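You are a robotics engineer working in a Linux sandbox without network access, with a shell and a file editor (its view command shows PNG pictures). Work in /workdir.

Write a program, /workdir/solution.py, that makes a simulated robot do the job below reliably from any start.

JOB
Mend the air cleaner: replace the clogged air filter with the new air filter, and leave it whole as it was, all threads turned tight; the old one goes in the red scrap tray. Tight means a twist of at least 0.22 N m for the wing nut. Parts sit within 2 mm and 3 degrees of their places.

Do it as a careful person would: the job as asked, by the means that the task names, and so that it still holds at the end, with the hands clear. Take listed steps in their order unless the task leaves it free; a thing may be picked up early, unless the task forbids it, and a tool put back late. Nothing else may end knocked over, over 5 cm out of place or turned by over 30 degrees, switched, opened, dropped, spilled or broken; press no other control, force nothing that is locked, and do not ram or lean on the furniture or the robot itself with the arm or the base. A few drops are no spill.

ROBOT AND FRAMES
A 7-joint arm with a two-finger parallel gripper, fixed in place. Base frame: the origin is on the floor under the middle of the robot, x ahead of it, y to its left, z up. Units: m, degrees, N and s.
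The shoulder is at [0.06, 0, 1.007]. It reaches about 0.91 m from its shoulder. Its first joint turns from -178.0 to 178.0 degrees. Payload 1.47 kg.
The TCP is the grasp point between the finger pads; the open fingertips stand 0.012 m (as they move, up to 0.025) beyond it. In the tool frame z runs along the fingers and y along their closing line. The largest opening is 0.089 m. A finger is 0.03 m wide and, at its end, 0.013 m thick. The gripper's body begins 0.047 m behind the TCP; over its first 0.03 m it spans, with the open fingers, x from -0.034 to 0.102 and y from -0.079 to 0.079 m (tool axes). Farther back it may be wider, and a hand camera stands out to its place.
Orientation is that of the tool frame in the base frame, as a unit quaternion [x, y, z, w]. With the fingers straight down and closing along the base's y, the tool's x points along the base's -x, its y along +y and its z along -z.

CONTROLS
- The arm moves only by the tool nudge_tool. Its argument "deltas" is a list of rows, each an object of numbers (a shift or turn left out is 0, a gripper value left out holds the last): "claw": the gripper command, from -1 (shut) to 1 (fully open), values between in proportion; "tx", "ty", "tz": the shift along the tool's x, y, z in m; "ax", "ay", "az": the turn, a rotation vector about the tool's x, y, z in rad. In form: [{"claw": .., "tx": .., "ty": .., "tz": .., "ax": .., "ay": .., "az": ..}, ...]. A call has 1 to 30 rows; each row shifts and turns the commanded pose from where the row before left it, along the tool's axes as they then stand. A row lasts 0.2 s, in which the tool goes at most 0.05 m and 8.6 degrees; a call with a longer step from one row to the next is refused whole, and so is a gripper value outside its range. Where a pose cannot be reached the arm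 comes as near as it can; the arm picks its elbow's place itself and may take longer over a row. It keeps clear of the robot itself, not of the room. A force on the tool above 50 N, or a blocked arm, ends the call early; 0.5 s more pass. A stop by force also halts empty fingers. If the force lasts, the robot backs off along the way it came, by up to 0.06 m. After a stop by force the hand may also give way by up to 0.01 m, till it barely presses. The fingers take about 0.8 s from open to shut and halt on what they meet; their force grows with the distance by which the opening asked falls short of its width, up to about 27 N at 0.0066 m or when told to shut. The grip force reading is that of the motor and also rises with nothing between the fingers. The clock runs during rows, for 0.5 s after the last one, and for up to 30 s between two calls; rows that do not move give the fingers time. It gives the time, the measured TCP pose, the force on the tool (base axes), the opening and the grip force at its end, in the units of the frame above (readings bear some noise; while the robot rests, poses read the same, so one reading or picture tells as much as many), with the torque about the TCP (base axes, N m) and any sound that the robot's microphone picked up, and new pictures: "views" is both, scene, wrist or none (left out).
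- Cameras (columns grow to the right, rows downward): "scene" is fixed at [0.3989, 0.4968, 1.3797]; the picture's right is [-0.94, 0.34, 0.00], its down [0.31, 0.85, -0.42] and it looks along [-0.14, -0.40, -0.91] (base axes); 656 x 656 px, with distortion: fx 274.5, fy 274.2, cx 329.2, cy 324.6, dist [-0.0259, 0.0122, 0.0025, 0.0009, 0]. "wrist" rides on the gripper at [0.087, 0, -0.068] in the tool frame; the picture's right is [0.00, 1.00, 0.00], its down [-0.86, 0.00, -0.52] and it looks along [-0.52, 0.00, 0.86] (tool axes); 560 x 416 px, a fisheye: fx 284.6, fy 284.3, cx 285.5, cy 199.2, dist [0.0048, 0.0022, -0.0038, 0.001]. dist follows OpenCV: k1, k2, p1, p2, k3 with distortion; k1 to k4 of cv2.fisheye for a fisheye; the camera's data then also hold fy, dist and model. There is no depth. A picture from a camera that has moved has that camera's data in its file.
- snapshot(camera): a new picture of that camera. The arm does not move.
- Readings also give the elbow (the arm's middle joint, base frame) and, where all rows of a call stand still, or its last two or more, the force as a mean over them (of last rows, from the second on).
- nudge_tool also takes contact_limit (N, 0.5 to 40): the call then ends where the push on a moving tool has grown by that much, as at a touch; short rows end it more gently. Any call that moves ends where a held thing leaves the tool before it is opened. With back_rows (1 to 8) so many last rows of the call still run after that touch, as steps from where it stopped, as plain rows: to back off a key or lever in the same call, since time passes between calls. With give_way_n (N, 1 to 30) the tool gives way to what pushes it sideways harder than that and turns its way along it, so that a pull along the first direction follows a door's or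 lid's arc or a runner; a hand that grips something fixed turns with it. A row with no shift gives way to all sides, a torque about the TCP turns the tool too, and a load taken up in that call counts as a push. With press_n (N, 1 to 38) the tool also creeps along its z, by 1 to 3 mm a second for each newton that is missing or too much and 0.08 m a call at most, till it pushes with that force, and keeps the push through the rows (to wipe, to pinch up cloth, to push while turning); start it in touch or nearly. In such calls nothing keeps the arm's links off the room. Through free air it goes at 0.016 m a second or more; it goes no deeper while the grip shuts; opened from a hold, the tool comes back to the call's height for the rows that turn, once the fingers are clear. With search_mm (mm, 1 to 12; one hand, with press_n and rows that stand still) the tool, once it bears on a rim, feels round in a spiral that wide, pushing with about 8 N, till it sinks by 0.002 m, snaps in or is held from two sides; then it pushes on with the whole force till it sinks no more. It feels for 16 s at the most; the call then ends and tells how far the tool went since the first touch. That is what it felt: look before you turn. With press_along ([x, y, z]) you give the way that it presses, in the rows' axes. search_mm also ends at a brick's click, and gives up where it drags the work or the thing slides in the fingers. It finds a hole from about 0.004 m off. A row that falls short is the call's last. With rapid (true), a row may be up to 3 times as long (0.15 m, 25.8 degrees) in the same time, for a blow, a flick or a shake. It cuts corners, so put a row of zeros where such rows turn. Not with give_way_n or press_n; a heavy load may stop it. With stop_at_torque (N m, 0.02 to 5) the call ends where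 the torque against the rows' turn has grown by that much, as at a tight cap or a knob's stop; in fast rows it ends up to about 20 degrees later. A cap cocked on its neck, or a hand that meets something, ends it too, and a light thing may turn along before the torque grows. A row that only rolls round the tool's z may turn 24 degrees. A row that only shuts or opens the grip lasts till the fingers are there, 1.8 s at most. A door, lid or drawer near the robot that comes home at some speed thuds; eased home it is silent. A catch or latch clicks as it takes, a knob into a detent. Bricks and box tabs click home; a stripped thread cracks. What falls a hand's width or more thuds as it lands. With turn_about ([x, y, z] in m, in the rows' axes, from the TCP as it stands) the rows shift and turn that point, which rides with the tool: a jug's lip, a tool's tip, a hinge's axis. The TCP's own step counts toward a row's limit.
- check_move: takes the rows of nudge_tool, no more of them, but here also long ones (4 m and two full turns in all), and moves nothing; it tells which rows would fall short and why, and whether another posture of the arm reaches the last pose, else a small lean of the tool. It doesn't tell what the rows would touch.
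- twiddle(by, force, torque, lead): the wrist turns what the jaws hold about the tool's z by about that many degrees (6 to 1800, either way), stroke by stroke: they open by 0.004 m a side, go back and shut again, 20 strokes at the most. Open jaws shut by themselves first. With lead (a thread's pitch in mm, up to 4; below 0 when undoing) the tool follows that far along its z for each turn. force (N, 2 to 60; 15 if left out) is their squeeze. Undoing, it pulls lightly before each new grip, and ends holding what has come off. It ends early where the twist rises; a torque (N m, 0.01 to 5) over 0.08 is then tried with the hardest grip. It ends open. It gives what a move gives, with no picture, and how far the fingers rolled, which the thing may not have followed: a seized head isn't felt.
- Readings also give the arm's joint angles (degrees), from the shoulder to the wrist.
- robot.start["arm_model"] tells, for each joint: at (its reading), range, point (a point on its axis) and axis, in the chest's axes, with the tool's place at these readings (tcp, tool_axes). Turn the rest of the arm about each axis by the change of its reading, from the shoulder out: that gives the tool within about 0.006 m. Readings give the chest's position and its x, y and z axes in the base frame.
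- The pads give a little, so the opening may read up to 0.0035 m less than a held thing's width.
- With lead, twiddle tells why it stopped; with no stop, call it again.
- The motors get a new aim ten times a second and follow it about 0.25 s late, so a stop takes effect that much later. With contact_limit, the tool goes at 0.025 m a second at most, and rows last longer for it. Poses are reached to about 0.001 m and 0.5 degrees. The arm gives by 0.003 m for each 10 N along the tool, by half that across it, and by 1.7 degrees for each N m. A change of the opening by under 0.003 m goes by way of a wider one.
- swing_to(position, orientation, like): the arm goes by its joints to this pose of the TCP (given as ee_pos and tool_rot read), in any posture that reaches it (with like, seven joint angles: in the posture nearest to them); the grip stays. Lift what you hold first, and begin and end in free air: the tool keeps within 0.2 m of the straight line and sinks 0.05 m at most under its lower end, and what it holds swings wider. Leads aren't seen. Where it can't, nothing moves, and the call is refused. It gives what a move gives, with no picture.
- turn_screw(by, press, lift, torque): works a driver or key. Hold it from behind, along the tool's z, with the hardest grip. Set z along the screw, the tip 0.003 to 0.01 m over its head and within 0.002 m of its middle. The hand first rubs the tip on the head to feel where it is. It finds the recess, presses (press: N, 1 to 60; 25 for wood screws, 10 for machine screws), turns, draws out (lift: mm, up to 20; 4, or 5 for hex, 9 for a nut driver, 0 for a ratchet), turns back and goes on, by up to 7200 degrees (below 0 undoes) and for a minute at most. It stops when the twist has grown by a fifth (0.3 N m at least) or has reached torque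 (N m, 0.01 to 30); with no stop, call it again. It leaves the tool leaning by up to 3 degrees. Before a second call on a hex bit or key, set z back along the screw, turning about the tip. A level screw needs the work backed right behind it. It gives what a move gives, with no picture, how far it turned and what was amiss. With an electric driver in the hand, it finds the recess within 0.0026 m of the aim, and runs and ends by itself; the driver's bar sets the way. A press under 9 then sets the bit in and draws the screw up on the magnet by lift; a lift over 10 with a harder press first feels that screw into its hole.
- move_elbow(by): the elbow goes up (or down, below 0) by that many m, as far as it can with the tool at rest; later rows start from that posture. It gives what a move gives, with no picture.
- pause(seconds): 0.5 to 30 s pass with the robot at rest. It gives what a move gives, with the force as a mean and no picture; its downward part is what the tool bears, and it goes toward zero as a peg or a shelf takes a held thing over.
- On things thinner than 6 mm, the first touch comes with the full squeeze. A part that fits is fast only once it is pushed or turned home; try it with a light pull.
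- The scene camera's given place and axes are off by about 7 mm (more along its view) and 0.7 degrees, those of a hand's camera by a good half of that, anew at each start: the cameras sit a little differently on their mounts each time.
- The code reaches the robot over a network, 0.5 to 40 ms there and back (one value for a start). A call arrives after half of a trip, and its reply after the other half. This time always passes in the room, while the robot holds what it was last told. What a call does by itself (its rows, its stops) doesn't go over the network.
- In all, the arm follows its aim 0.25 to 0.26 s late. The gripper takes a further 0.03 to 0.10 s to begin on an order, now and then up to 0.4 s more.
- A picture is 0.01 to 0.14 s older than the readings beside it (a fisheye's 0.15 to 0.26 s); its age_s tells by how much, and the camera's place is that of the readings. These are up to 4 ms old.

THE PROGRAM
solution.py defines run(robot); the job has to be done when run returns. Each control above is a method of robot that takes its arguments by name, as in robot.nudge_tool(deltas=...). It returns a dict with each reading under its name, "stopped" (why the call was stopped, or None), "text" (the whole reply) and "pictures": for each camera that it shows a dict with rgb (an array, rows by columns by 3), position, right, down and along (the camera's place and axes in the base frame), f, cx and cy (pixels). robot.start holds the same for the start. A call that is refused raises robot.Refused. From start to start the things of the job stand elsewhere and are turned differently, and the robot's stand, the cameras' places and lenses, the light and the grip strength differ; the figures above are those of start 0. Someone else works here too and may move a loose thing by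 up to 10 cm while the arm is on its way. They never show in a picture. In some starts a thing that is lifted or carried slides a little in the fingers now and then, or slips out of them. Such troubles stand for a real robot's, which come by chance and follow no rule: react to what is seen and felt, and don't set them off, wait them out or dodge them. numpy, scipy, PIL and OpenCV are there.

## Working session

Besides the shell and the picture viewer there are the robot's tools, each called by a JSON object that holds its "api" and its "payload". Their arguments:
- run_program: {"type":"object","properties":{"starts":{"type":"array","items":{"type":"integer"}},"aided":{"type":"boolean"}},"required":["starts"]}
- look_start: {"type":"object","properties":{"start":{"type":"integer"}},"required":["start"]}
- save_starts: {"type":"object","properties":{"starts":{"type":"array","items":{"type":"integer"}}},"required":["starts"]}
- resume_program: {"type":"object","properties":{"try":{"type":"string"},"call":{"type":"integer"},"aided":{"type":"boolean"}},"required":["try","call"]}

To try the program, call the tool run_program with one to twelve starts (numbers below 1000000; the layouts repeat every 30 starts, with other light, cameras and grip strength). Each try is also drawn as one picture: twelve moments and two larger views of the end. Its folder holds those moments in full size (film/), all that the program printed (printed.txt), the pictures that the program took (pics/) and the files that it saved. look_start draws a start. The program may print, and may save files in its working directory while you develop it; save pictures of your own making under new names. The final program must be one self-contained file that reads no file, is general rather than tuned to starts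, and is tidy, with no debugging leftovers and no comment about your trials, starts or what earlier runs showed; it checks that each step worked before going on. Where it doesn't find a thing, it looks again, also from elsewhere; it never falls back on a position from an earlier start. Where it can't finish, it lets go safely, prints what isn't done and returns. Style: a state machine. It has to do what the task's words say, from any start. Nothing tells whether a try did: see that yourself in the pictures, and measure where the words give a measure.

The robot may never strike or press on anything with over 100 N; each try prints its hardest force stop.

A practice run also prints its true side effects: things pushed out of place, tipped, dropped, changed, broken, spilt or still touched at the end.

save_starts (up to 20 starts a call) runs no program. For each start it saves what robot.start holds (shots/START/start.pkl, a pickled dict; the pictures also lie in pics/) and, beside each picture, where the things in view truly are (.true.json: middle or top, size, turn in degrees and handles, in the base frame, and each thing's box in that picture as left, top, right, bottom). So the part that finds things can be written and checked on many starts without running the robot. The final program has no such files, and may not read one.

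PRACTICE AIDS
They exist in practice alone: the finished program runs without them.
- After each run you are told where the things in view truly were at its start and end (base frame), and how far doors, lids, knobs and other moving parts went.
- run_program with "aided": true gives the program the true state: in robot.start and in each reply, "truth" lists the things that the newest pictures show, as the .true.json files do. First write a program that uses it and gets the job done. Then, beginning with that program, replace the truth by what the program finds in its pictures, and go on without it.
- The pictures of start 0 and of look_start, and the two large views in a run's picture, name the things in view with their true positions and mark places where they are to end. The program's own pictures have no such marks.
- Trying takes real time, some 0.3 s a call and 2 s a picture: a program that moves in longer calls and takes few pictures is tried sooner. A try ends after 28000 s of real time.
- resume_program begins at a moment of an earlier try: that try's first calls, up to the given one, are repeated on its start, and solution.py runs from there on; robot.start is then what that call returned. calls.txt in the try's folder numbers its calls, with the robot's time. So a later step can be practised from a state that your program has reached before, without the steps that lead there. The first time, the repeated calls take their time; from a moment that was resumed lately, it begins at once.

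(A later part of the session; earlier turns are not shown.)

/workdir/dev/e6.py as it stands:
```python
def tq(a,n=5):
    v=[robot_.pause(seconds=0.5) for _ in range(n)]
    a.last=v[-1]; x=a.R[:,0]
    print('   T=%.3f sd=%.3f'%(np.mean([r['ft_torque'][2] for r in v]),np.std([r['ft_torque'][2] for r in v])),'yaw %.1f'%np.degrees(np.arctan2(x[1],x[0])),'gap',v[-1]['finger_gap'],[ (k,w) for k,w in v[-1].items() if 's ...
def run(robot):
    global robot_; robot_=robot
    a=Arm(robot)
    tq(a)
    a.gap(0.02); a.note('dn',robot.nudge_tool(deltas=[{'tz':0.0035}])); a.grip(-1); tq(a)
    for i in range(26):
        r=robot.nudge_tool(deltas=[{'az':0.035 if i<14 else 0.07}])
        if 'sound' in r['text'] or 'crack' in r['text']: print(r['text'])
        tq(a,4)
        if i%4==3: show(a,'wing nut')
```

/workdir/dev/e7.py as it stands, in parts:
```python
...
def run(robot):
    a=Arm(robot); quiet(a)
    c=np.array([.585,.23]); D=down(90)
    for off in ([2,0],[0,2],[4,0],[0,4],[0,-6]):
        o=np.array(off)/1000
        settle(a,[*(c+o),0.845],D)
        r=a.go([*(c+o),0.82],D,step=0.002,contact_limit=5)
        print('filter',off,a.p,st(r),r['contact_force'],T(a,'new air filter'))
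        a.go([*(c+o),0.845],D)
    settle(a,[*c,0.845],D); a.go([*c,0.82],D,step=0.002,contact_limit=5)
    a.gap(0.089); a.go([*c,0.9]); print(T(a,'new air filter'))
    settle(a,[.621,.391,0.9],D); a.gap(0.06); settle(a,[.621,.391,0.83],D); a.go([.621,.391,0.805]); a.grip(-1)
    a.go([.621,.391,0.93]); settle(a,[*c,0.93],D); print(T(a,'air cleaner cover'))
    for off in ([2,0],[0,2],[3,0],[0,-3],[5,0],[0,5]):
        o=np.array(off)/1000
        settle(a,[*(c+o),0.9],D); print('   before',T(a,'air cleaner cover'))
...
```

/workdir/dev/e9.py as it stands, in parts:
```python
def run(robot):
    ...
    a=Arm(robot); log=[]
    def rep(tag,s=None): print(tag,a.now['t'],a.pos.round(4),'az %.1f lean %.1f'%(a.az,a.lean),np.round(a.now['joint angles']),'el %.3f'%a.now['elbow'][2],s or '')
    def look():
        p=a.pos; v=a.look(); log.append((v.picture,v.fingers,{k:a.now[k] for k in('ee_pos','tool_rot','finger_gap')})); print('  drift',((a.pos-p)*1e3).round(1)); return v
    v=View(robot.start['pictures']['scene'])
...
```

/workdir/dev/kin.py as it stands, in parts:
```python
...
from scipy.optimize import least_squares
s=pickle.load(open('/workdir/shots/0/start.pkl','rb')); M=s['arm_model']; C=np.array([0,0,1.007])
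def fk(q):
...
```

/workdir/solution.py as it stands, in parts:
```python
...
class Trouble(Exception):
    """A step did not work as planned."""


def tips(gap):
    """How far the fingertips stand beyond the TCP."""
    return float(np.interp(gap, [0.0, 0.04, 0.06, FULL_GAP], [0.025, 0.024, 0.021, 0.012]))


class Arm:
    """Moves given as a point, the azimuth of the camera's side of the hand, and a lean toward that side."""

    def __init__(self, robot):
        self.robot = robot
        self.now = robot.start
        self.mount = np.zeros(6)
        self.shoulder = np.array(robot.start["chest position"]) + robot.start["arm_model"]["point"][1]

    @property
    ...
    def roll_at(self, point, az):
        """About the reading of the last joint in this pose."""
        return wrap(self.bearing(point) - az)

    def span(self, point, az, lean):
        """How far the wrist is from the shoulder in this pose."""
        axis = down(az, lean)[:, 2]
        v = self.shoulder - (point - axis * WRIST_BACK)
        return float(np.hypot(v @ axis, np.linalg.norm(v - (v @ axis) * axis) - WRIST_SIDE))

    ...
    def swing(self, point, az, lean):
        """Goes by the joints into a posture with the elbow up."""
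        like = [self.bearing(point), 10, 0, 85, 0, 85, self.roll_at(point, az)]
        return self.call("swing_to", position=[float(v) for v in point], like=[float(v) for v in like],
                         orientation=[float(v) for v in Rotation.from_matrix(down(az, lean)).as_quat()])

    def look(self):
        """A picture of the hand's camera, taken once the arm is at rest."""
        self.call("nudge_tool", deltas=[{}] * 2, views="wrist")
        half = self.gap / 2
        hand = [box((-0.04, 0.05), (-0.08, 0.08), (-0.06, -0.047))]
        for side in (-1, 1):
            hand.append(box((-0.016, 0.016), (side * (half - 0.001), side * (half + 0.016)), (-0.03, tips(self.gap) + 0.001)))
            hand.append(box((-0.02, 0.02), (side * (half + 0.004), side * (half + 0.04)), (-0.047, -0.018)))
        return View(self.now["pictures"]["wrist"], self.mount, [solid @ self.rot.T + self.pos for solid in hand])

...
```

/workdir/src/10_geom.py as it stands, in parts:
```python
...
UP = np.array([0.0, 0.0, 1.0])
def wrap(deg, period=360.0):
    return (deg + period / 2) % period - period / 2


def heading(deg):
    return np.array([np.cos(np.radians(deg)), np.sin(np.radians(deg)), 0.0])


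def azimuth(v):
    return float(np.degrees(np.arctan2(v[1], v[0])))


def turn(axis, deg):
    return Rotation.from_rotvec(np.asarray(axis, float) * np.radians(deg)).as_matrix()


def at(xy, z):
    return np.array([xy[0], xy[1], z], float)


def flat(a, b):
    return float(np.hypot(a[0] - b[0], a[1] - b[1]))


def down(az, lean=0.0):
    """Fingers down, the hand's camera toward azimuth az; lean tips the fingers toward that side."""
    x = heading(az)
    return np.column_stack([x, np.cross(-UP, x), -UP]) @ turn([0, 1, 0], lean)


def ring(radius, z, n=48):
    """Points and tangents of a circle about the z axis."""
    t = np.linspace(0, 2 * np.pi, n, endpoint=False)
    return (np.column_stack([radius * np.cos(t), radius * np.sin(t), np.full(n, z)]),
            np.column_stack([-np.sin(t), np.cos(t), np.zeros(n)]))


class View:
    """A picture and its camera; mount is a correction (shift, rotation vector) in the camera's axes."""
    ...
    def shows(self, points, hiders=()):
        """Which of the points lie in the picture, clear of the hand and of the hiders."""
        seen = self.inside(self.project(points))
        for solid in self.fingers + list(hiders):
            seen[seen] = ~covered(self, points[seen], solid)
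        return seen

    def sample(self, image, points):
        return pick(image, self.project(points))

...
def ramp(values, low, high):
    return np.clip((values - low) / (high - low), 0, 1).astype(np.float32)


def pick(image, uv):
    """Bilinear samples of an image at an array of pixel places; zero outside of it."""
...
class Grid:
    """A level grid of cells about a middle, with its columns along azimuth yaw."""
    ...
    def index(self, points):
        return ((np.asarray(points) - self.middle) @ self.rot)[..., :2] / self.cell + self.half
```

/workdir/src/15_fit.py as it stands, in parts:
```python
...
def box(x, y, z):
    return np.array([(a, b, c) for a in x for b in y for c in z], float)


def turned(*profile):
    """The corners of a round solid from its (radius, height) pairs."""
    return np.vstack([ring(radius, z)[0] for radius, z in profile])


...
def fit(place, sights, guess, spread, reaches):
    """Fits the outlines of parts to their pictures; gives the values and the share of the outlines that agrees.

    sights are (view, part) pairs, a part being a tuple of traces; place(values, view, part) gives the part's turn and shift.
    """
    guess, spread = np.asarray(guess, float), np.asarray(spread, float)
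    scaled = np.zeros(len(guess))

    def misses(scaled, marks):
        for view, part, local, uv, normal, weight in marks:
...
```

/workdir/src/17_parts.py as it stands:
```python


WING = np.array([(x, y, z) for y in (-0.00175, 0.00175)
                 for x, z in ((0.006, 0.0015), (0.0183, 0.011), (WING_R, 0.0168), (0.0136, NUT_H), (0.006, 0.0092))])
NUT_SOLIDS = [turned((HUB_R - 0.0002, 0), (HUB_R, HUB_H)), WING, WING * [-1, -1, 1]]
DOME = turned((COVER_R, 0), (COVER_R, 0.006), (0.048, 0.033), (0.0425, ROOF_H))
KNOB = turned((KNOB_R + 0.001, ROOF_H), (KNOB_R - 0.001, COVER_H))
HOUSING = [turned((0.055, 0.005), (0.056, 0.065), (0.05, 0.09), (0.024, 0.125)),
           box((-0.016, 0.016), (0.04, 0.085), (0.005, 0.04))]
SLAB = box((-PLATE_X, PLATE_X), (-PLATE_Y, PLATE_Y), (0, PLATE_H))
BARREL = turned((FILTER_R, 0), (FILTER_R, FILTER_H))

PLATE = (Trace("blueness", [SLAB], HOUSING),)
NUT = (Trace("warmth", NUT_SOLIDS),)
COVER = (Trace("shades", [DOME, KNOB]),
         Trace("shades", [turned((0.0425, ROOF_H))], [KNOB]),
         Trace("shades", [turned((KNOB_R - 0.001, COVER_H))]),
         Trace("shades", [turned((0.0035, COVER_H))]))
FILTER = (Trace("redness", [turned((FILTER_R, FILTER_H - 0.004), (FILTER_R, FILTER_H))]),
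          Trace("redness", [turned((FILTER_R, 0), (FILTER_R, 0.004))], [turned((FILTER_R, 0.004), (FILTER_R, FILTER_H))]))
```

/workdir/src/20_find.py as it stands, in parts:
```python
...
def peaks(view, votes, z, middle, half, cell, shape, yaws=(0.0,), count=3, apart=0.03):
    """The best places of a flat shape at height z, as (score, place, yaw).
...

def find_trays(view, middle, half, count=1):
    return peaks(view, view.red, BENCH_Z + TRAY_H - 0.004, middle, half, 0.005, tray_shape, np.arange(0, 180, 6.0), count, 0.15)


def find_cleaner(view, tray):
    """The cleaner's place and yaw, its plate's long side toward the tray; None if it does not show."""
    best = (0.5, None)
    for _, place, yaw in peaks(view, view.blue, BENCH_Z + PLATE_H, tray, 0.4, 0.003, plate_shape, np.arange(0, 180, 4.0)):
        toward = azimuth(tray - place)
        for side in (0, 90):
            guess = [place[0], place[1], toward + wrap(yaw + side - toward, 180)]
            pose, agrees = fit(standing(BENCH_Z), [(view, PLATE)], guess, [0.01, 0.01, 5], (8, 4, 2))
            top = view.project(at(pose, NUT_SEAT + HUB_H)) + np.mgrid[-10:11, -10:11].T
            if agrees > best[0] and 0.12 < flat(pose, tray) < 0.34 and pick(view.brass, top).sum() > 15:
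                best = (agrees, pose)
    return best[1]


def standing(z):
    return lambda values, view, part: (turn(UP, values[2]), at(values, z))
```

View /tmp/m.png

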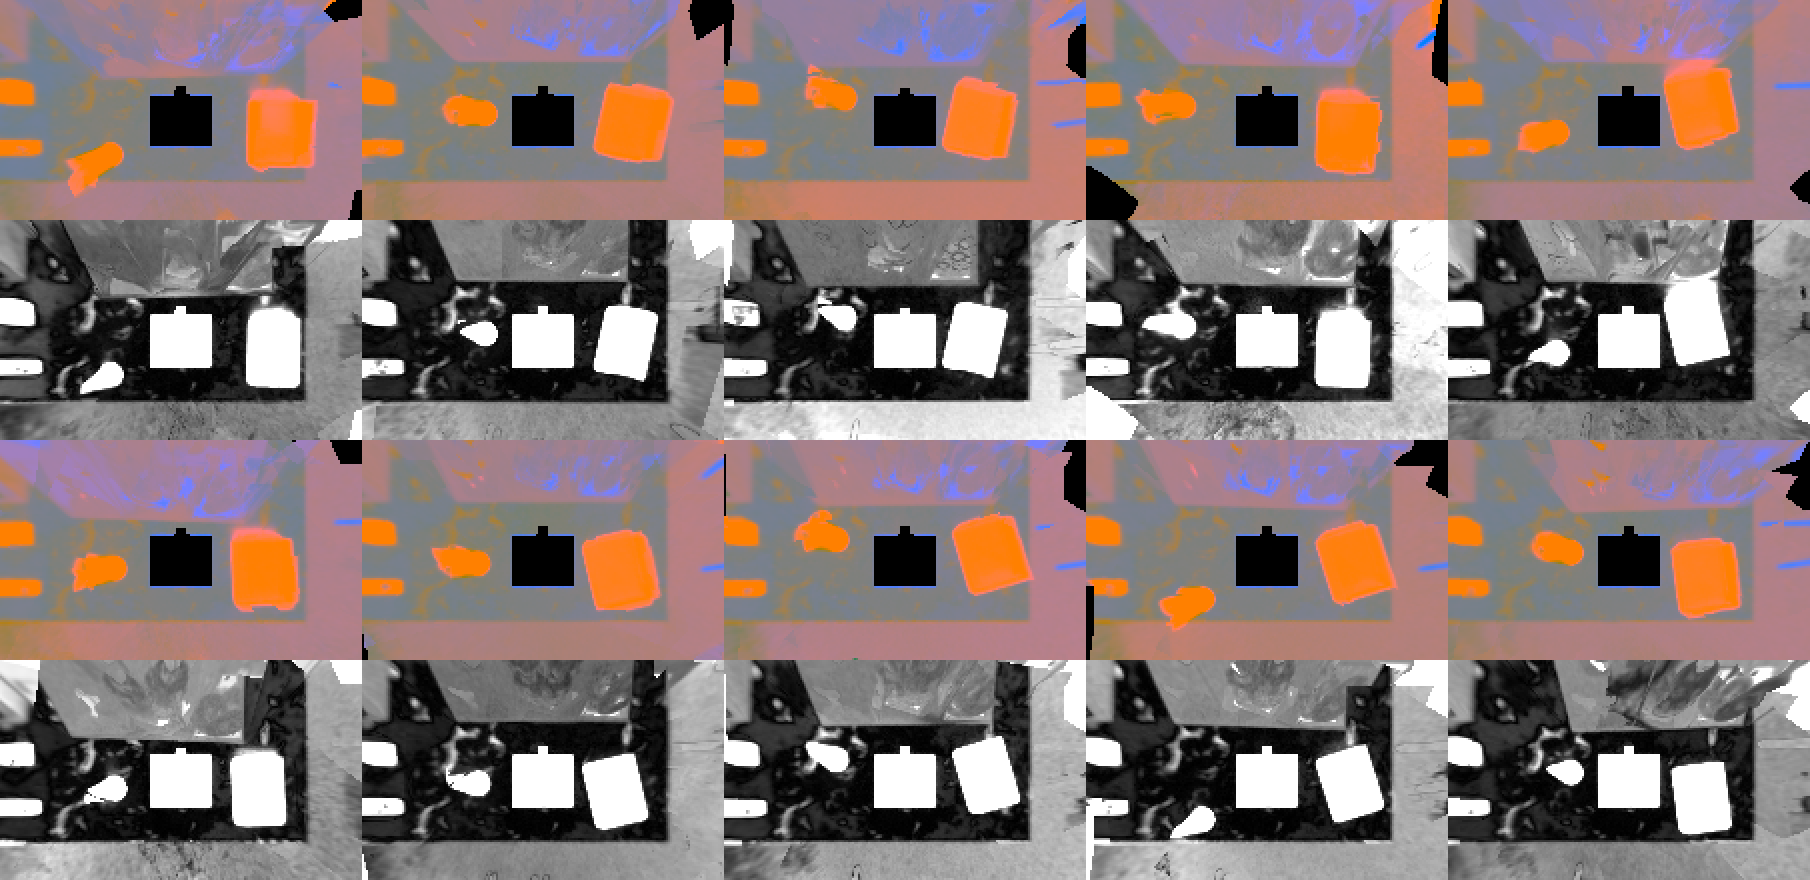

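```bash
cd /workdir && cat > src/00_head.py <<'E'
"""Replace the air cleaner's clogged filter with the new one and close the cleaner again."""

from collections import Counter, namedtuple
from functools import cached_property

import cv2
import numpy as np
from scipy import ndimage
from scipy.optimize import least_squares
from scipy.spatial.transform import Rotation

BENCH_Z = 0.74
TRAY_X, TRAY_Y, TRAY_H, TRAY_FLOOR = 0.0625, 0.08, 0.032, 0.744
PLATE_X, PLATE_Y, PLATE_H = 0.0755, 0.0645, 0.007
FILTER_R, FILTER_BORE, FILTER_H = 0.0285, 0.015, 0.07
COVER_R, KNOB_R, ROOF_H, COVER_H = 0.052, 0.019, 0.040, 0.055
HUB_R, HUB_H, WING_R, NUT_H = 0.0072, 0.0098, 0.0188, 0.018
FILTER_SEAT, COVER_SEAT, NUT_SEAT, NUT_START = 0.754, 0.787, 0.842, 0.848
PITCH = 0.001
TIGHT = 0.38
CARRY_Z = 0.94
E
cat >> src/17_parts.py <<'E'

# grip is the height over the part's foot at which the pads take it, depth that place's way beyond the TCP.
Kind = namedtuple("Kind", "name traces solids width opening grip depth")
WING_NUT = Kind("wing nut", NUT, [turned((WING_R, 0), (WING_R, NUT_H))], 0.0035, 0.008, 0.0150, 0.020)
LID = Kind("cover", COVER, [DOME, KNOB], 0.037, 0.060, 0.048, 0.018)
NEW_FILTER = Kind("new filter", FILTER, [BARREL], 0.0567, 0.076, 0.061, 0.010)
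OLD_FILTER = NEW_FILTER._replace(name="clogged filter", opening=0.072)
E
python - <<'E'
s=open('src/20_find.py').read()
s=s[:s.index("def find_cleaner")]+'''def standing(z):
    return lambda values, view, part: (turn(UP, values[2]), at(values, z))


def best_standing(view, part, guesses, z, least):
    """Of the guesses (x, y, yaw), refined, the one whose outline agrees best, if by at least that share."""
    fits = [fit(standing(z), [(view, part)], guess, [0.01, 0.01, 15], (8, 4, 2)) for guess in guesses]
    pose, agrees = max(fits, key=lambda f: f[1], default=(None, 0.0))
    return pose if agrees >= least else None


def find_cleaner(view, tray):
    """The cleaner's place and yaw, with its plate's long side toward the tray."""
    guesses = []
    for _, place, yaw in peaks(view, view.blue, BENCH_Z + PLATE_H, tray, 0.4, 0.003, plate_shape, np.arange(0, 180, 4.0)):
        toward = azimuth(tray - place)
        if 0.12 < flat(place, tray) < 0.34:
            guesses += [[place[0], place[1], toward + wrap(yaw + side - toward, 180)] for side in (0, 90)]
    return best_standing(view, PLATE, guesses, BENCH_Z, 0.5)


def find_part(kind, view, bench, around, half):
    """The place and yaw of a part that stands on the bench near a point, or None."""
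    if kind is WING_NUT:
        spots = peaks(view, view.brass, BENCH_Z + HUB_H, around, half, 0.002, nut_shape, np.arange(0, 180, 15.0))
    elif kind is LID:
        grey = ramp(bench.tint(view)[..., 1], 0.05, 0.11) * (1 - view.blue)
        spots = peaks(view, grey, BENCH_Z + 0.025, around, half, 0.003, cover_shape)
    else:
        spots = peaks(view, view.red, BENCH_Z + FILTER_H, around, half, 0.002, ring_shape)
    guesses = [[place[0], place[1], yaw] for score, place, yaw in spots if score > 0.25 and bench.holds(place)]
    return best_standing(view, kind.traces, guesses, BENCH_Z, 0.5)
'''
s=s.replace('''def find_trays''','''def cover_shape(x, y):
    r = np.hypot(x, y)
    return (1.0, r < COVER_R), (-0.8, abs(r - COVER_R - 0.012) < 0.008)


def nut_shape(x, y):
    r = np.hypot(x, y)
    return (1.0, (r < HUB_R) | (r < WING_R) & (abs(y) < 0.003)), (-1.5, abs(r - WING_R - 0.009) < 0.004)


def find_trays''')
open('src/20_find.py','w').write(s)
E
cat > src/30_bench.py <<'E'


# ---------------------------------------------------------------- the bench

class Bench:
    """A chart of the bench around the cleaner: where it is bare, and what stands in the hand's way."""

    CELL = 0.005
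    BOARD_SLOPE, BOARD_H, STRANGER_H = 2.0, 0.27, 0.135

    def __init__(self, axis, yaw):
        self.grid = Grid(axis, 0.48, self.CELL, yaw)
        self.points = self.grid.points(BENCH_Z)
        self.like, self.unlike = np.zeros((2, *self.grid.x.shape))
        self.things = {}
        self.put("cleaner", [SLAB] + HOUSING, [axis[0], axis[1], yaw], BENCH_Z)

    def put(self, name, solids, pose, z):
        self.things[name] = [solid @ turn(UP, pose[2]).T + at(pose, z) for solid in solids]

    def solids(self, but=None):
        return [solid for name, solids in self.things.items() if name != but for solid in solids]

    def tint(self, view):
        """The picture's tint, counted from that of the bench."""
        x, y = self.grid.x, self.grid.y
        known = self.bare() if self.like.any() else (np.hypot(x, y) < 0.14) & (y < 0.06)
        points = self.points[known]
        points = points[view.shows(points, self.solids())]
        tint = cv2.GaussianBlur(view.tint, (0, 0), 1.5)
        return tint - np.median(view.sample(tint, points) if len(points) else tint.reshape(-1, 2), 0)

    def chart(self, views):
        for view, tint in [(view, self.tint(view)) for view in views]:
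            seen = view.shows(self.points, self.solids())
            red, blue = np.moveaxis(view.sample(tint, self.points), -1, 0)
            like = (abs(red + 0.8 * blue) < 0.04 + 0.1 * np.maximum(red - blue, 0)) & (abs(red - blue - 0.12) < 0.2)
            self.like += seen & like
            self.unlike += seen & ~like

    def bare(self):
        bare = ndimage.median_filter(self.like > 0.7 * self.unlike, 3)
        labels = ndimage.label(ndimage.binary_opening(bare, iterations=2))[0]
        return ndimage.binary_propagation(labels == np.argmax(np.bincount(labels[labels > 0])), mask=bare)

    def top(self):
        """The cells of the bench's top, bare or not."""
        cells = np.argwhere(self.bare())[:, ::-1].astype(np.int32)
        return cv2.fillConvexPoly(np.zeros(self.like.shape, np.uint8), cv2.convexHull(cells), 1) > 0

    def holds(self, place):
        return self.lookup(self.top().astype(np.float32), place) > 0.5

    def lookup(self, chart, points):
        return pick(chart.astype(np.float32), self.grid.index(points))

    def heights(self, but=None):
        """How high things stand in each cell. Unknown ground behind the cleaner counts as a leaning board."""
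        unknown = ndimage.binary_opening((self.unlike > 0) & ~self.bare(), iterations=2)
        behind = unknown & (self.grid.y > 0.07)
        stranger = ndimage.binary_dilation(unknown & self.top() & (self.grid.x < -0.3), iterations=5)
        heights = np.minimum(ndimage.distance_transform_edt(behind) * self.CELL * self.BOARD_SLOPE, self.BOARD_H)
        heights = np.maximum(heights, stranger * self.STRANGER_H)
        for solid in self.solids(but):
            corners = cv2.convexHull(np.round(self.grid.index(solid) * 16).astype(np.int32))
            mask = cv2.fillConvexPoly(np.zeros(heights.shape, np.uint8), corners, 1, shift=4)
            heights = np.maximum(heights, mask * (solid[:, 2].max() - BENCH_Z))
        return heights

    def room(self, but=None):
        """A function that gives the distance of points from the nearest thing."""
        levels = (np.arange(60) + 0.5) * self.CELL
        distance = (ndimage.distance_transform_edt(levels > self.heights(but)[..., None]) - 0.5) * self.CELL

        def measure(points):
            cells = np.concatenate([self.grid.index(points)[..., ::-1], (points[..., 2:] - BENCH_Z) / self.CELL - 0.5], -1)
            return ndimage.map_coordinates(distance, np.moveaxis(cells, -1, 0), order=1, mode="nearest")
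        return measure

    def free_spots(self, radius, but=None):
        """Places where a disc of that radius stands on bare bench, and the margin around it at each."""
        free = self.bare() & (self.heights(but) == 0)
        margin = (ndimage.distance_transform_edt(free) - 0.5) * self.CELL - radius
        near = (np.hypot(self.grid.x, self.grid.y) < 0.3) & (self.grid.y < 0.08)
        chosen = ((margin > 0.003) & near)[::2, ::2]
        return self.points[::2, ::2][chosen], margin[::2, ::2][chosen]
E
cat > src/50_arm.py <<'E'


# ---------------------------------------------------------------- the arm

FULL_GAP = 0.089
WRIST_BACK, WRIST_SIDE = 0.247, 0.076
EASY_SPAN, FULL_SPAN = 0.620, 0.634
MAX_ROLL = 145.0


class Trouble(Exception):
    """A step did not work as planned."""


def tips(gap):
    """How far the fingertips stand beyond the TCP."""
    return float(np.interp(gap, [0.0, 0.04, 0.06, FULL_GAP], [0.0245, 0.024, 0.021, 0.012]))


def hand_points(gap):
    """Points on the underside of the hand, in the tool's axes."""
    body = box(np.linspace(-0.034, 0.102, 7), np.linspace(-0.079, 0.079, 7), [-0.047])
    fingers = [box((-0.015, 0.015), (-gap / 2 - out, gap / 2 + out), [z]) for out, z in ((0.013, 0.022), (0.018, 0.0), (0.04, -0.025))]
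    return np.vstack([body, box([0.12], (-0.03, 0.03), [-0.06]), ring(0.06, -0.13, 8)[0], ring(0.06, -0.2, 8)[0], *fingers])


class Arm:
    """Moves given as a point, the azimuth of the camera's side of the hand, and a lean toward that side."""

    def __init__(self, robot):
        self.robot = robot
        self.now = robot.start
        self.mount = np.zeros(6)
        self.shoulder = np.array(robot.start["chest position"]) + robot.start["arm_model"]["point"][1]

    @property
    def pos(self):
        return np.array(self.now["ee_pos"], float)

    @property
    def rot(self):
        return Rotation.from_quat(self.now["tool_rot"]).as_matrix()

    @property
    def az(self):
        return azimuth(self.rot[:, 1]) + 90.0

    @property
    def lean(self):
        return float(np.degrees(np.arcsin(self.rot[2, 0])))

    @property
    def gap(self):
        return self.now["finger_gap"]

    def bearing(self, point):
        v = np.asarray(point)[..., :2] - self.shoulder[:2]
        return np.degrees(np.arctan2(v[..., 1], v[..., 0]))

    def roll_at(self, point, az):
        """About the reading of the last joint in this pose."""
        return wrap(self.bearing(point) - az)

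    def span(self, point, az, lean):
        """How far the wrist is from the shoulder in this pose."""
        axis = down(az, lean)[:, 2]
        v = self.shoulder - (point - axis * WRIST_BACK)
        along = v @ axis
        return np.hypot(along, np.linalg.norm(v - along[..., None] * axis, axis=-1) - WRIST_SIDE)

    def least_lean(self, point, az):
        leans = sorted(np.arange(-30.0, 31.0, 2.0), key=abs)
        return min(leans, key=lambda lean: max(self.span(point, az, lean), FULL_SPAN))

    def within_reach(self, point, az, lean):
        """The point, drawn toward the shoulder as far as the arm needs."""
        for _ in range(100):
            if self.span(point, az, lean) <= FULL_SPAN:
                break
            point = point - 0.003 * heading(self.bearing(point))
        return point

    def call(self, control, **arguments):
        self.now = getattr(self.robot, control)(**arguments)
        return self.now["stopped"]

    def rows(self, rows, **options):
        for first in range(0, len(rows), 30):
            stopped = self.call("nudge_tool", deltas=rows[first:first + 30], **options)
            if stopped:
                return stopped
        return None

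    def turn_to(self, point, az):
        """The change of azimuth to this pose that keeps the last joint in its range."""
        roll = self.roll_at(self.pos, self.az)
        roll += 360 * round((self.now["joint angles"][6] - roll) / 360)
        if abs(wrap(az - self.az)) < 8:
            return wrap(az - self.az)
        return wrap(self.bearing(point) - self.bearing(self.pos)) - (self.roll_at(point, az) - roll)

    def line(self, point, az, lean, step):
        start, az0, lean0, change = self.pos, self.az, self.lean, self.turn_to(point, az)
        count = int(max(np.linalg.norm(point - start) / step, np.hypot(change, lean - lean0) / 7.5)) + 1
        rows, here, rot = [], start, self.rot
        for part in np.arange(1, count + 1) / count:
            there, aim = start + (point - start) * part, down(az0 + change * part, lean0 + (lean - lean0) * part)
            values = np.r_[rot.T @ (there - here), Rotation.from_matrix(rot.T @ aim).as_rotvec()]
            rows.append(dict(zip(("tx", "ty", "tz", "ax", "ay", "az"), map(float, values))))
            here, rot = there, aim
        return rows

    def go(self, point, az=None, lean=None, step=0.03):
        """Goes in a straight line through free air."""
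        az, lean = self.az if az is None else az, self.lean if lean is None else lean
        for _ in range(2):
            stopped = self.rows(self.line(point, az, lean, step) + [{}] * 2)
            if stopped:
                raise Trouble(stopped)
            if np.linalg.norm(self.pos - point) < 0.006 and abs(wrap(self.az - az)) < 3:
                return
        raise Trouble("the arm fell short of its aim")

    def settle(self, point, az, lean, within=0.0004):
        for _ in range(4):
            if np.linalg.norm(self.pos - point) < within and max(abs(wrap(self.az - az)), abs(self.lean - lean)) < 0.6:
                return
            self.go(point, az, lean)

    def feel(self, point, az, lean, force, step=0.002):
        """Goes slowly toward a point and tells whether it met something on the way."""
        stopped = self.rows(self.line(point, az, lean, step), contact_limit=force)
        if stopped and "left the tool" in stopped:
            raise Trouble(stopped)
        return bool(stopped)

    def roll(self, deg, step=22.5, **options):
        """Rolls the hand, clockwise from above."""
        count = int(np.ceil(abs(deg) / step))
        return self.rows([{"az": float(np.radians(deg) / count)}] * count + [{}], **options)

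    def swing(self, point, az, lean):
        """Goes by the joints into a posture with the elbow up."""
        like = [self.bearing(point), 10, 0, 85, 0, 85, self.roll_at(point, az)]
        stopped = self.call("swing_to", position=[float(v) for v in point], like=[float(v) for v in like],
                            orientation=[float(v) for v in Rotation.from_matrix(down(az, lean)).as_quat()])
        if stopped:
            raise Trouble(stopped)

    def open(self, gap):
        self.rows([{"claw": 2 * gap / FULL_GAP - 1}, {}])

    def shut(self):
        self.rows([{"claw": -1.0}, {}, {}])

    def weight(self):
        """The mean downward force on the tool at rest."""
        self.call("pause", seconds=0.5)
        return -self.now["contact_force"][2]

    def twist(self):
        """The mean torque against a clockwise roll."""
        readings = []
        for _ in range(4):
            self.call("pause", seconds=0.5)
            readings.append(self.now["ft_torque"][2])
        return float(np.mean(readings))

    def look(self):
        """A picture of the hand's camera, taken once the arm is at rest."""
        self.call("nudge_tool", deltas=[{}], views="wrist")
        half = self.gap / 2
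        hand = [box((-0.04, 0.05), (-0.08, 0.08), (-0.06, -0.047))]
        for side in (-1, 1):
            hand.append(box((-0.016, 0.016), (side * (half - 0.001), side * (half + 0.016)), (-0.03, tips(self.gap) + 0.001)))
            hand.append(box((-0.02, 0.02), (side * (half + 0.004), side * (half + 0.04)), (-0.047, -0.018)))
        return View(self.now["pictures"]["wrist"], self.mount, [solid @ self.rot.T + self.pos for solid in hand])
E
grep -h -m3 -i "pause" runs/00[4-9]_start0/printed.txt | cut -c1-600 | head -5; grep -h "mean" runs/007_start0/printed.txt | head -3 | cut -c1-300;  grep -h -A1 "roll" runs/007_start0/printed.txt | grep -v '^--' | tail -12 | cut -c1-260
```

```text
[27] pause{'seconds': 2}: t: 179.1
[51] pause{'seconds': 2}: t=221.9 p=[0.5853, 0.2302, 0.9593] F=[-0.2, -1.4, -0.2] T=[0.0, -0.02, -0.02] gap=0.0568 ff=26.9 q=[32.3, 20.7, -10.3, 91.6, 3.9, 68.1, -69.1] stop=None
   mean [0.26, 1.95, 1.71]
   mean [-0.38, 1.59, 4.09]
   mean [-1.12, 1.22, 5.57]
[134] roll -180 {}: t=445.4 p=[0.5847, 0.2296, 0.8802] F=[-0.4, 0.7, -0.4] T=[-0.01, 0.0, 0.0] gap=0.0502 ff=0.1 q=[27.0, 24.3, -3.9, 99.4, 1.8, 56.2, -67.8] stop=None
[135] grip -1: t=447.3 p=[0.5851, 0.2295, 0.8805] F=[-0.8, 0.4, 0.2] T=[-0.01, 0.03, 0.04] gap=0.0032 ff=25.1 q=[27.0, 24.4, -3.9, 99.3, 1.9, 56.2, -67.8] stop=None
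[136] roll 180 {'stop_at_torque': 0.15}: t=451.4 p=[0.5851, 0.2298, 0.88] F=[1.3, 2.7, -0.5] T=[0.2, -0.04, 0.04] gap=0.0035 ff=24.5 q=[50.8, 28.2, -32.3, 98.6, 17.5, 58.3, 102.5] stop=None
[137] tz -0.002: t=452.8 p=[0.5852, 0.2299, 0.88] F=[2.5, 3.3, -2.2] T=[0.17, -0.1, 0.0] gap=0.0035 ff=25.0 q=[50.8, 28.2, -32.3, 98.6, 17.4, 58.4, 102.6] stop=None
[140] roll -180 {}: t=457.5 p=[0.5849, 0.2293, 0.8806] F=[0.2, -0.1, -0.4] T=[-0.02, 0.02, 0.04] gap=0.05 ff=0.2 q=[25.5, 24.4, -2.1, 99.2, 0.8, 56.5, -67.1] stop=None
[141] grip -1: t=458.8 p=[0.5851, 0.229, 0.8806] F=[0.0, 0.6, 0.2] T=[0.01, 0.0, 0.04] gap=0.0035 ff=24.2 q=[25.5, 24.4, -2.2, 99.2, 0.8, 56.5, -67.1] stop=None
[142] roll 180 {'stop_at_torque': 0.15}: t=463.0 p=[0.5849, 0.2309, 0.8803] F=[-0.4, 3.8, 0.5] T=[0.19, -0.01, 0.1] gap=0.0035 ff=24.2 q=[50.9, 28.2, -32.3, 98.6, 17.5, 58.3, 102.4] stop=None
[143] tz -0.002: t=464.4 p=[0.5849, 0.231, 0.8803] F=[3.0, 4.9, -4.1] T=[0.23, -0.08, 0.08] gap=0.0035 ff=24.3 q=[51.0, 28.1, -32.4, 98.7, 17.4, 58.2, 102.6] stop=None
[146] roll -180 {}: t=469.5 p=[0.585, 0.2297, 0.8812] F=[-1.2, -0.3, -0.3] T=[-0.04, -0.04, -0.01] gap=0.0499 ff=0.0 q=[25.8, 24.5, -2.5, 98.8, 1.1, 56.9, -67.6] stop=None
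[147] grip -1: t=470.8 p=[0.5851, 0.2295, 0.881] F=[-0.5, -0.5, 0.5] T=[0.02, 0.0, 0.0] gap=0.0033 ff=24.4 q=[25.7, 24.6, -2.5, 98.8, 1.3, 56.9, -67.4] stop=None
[148] roll 180 {'stop_at_torque': 0.15}: t=471.8 p=[0.5849, 0.2295, 0.881] F=[0.4, -0.2, -0.1] T=[-0.04, 0.05, -0.09] gap=0.0037 ff=24.9 q=[26.7, 24.3, -3.6, 99.3, 1.6, 56.4, -57.6] stop=stopped in row 3: the torque grew by the amount asked; the commanded pose
[149] snap wrist
```

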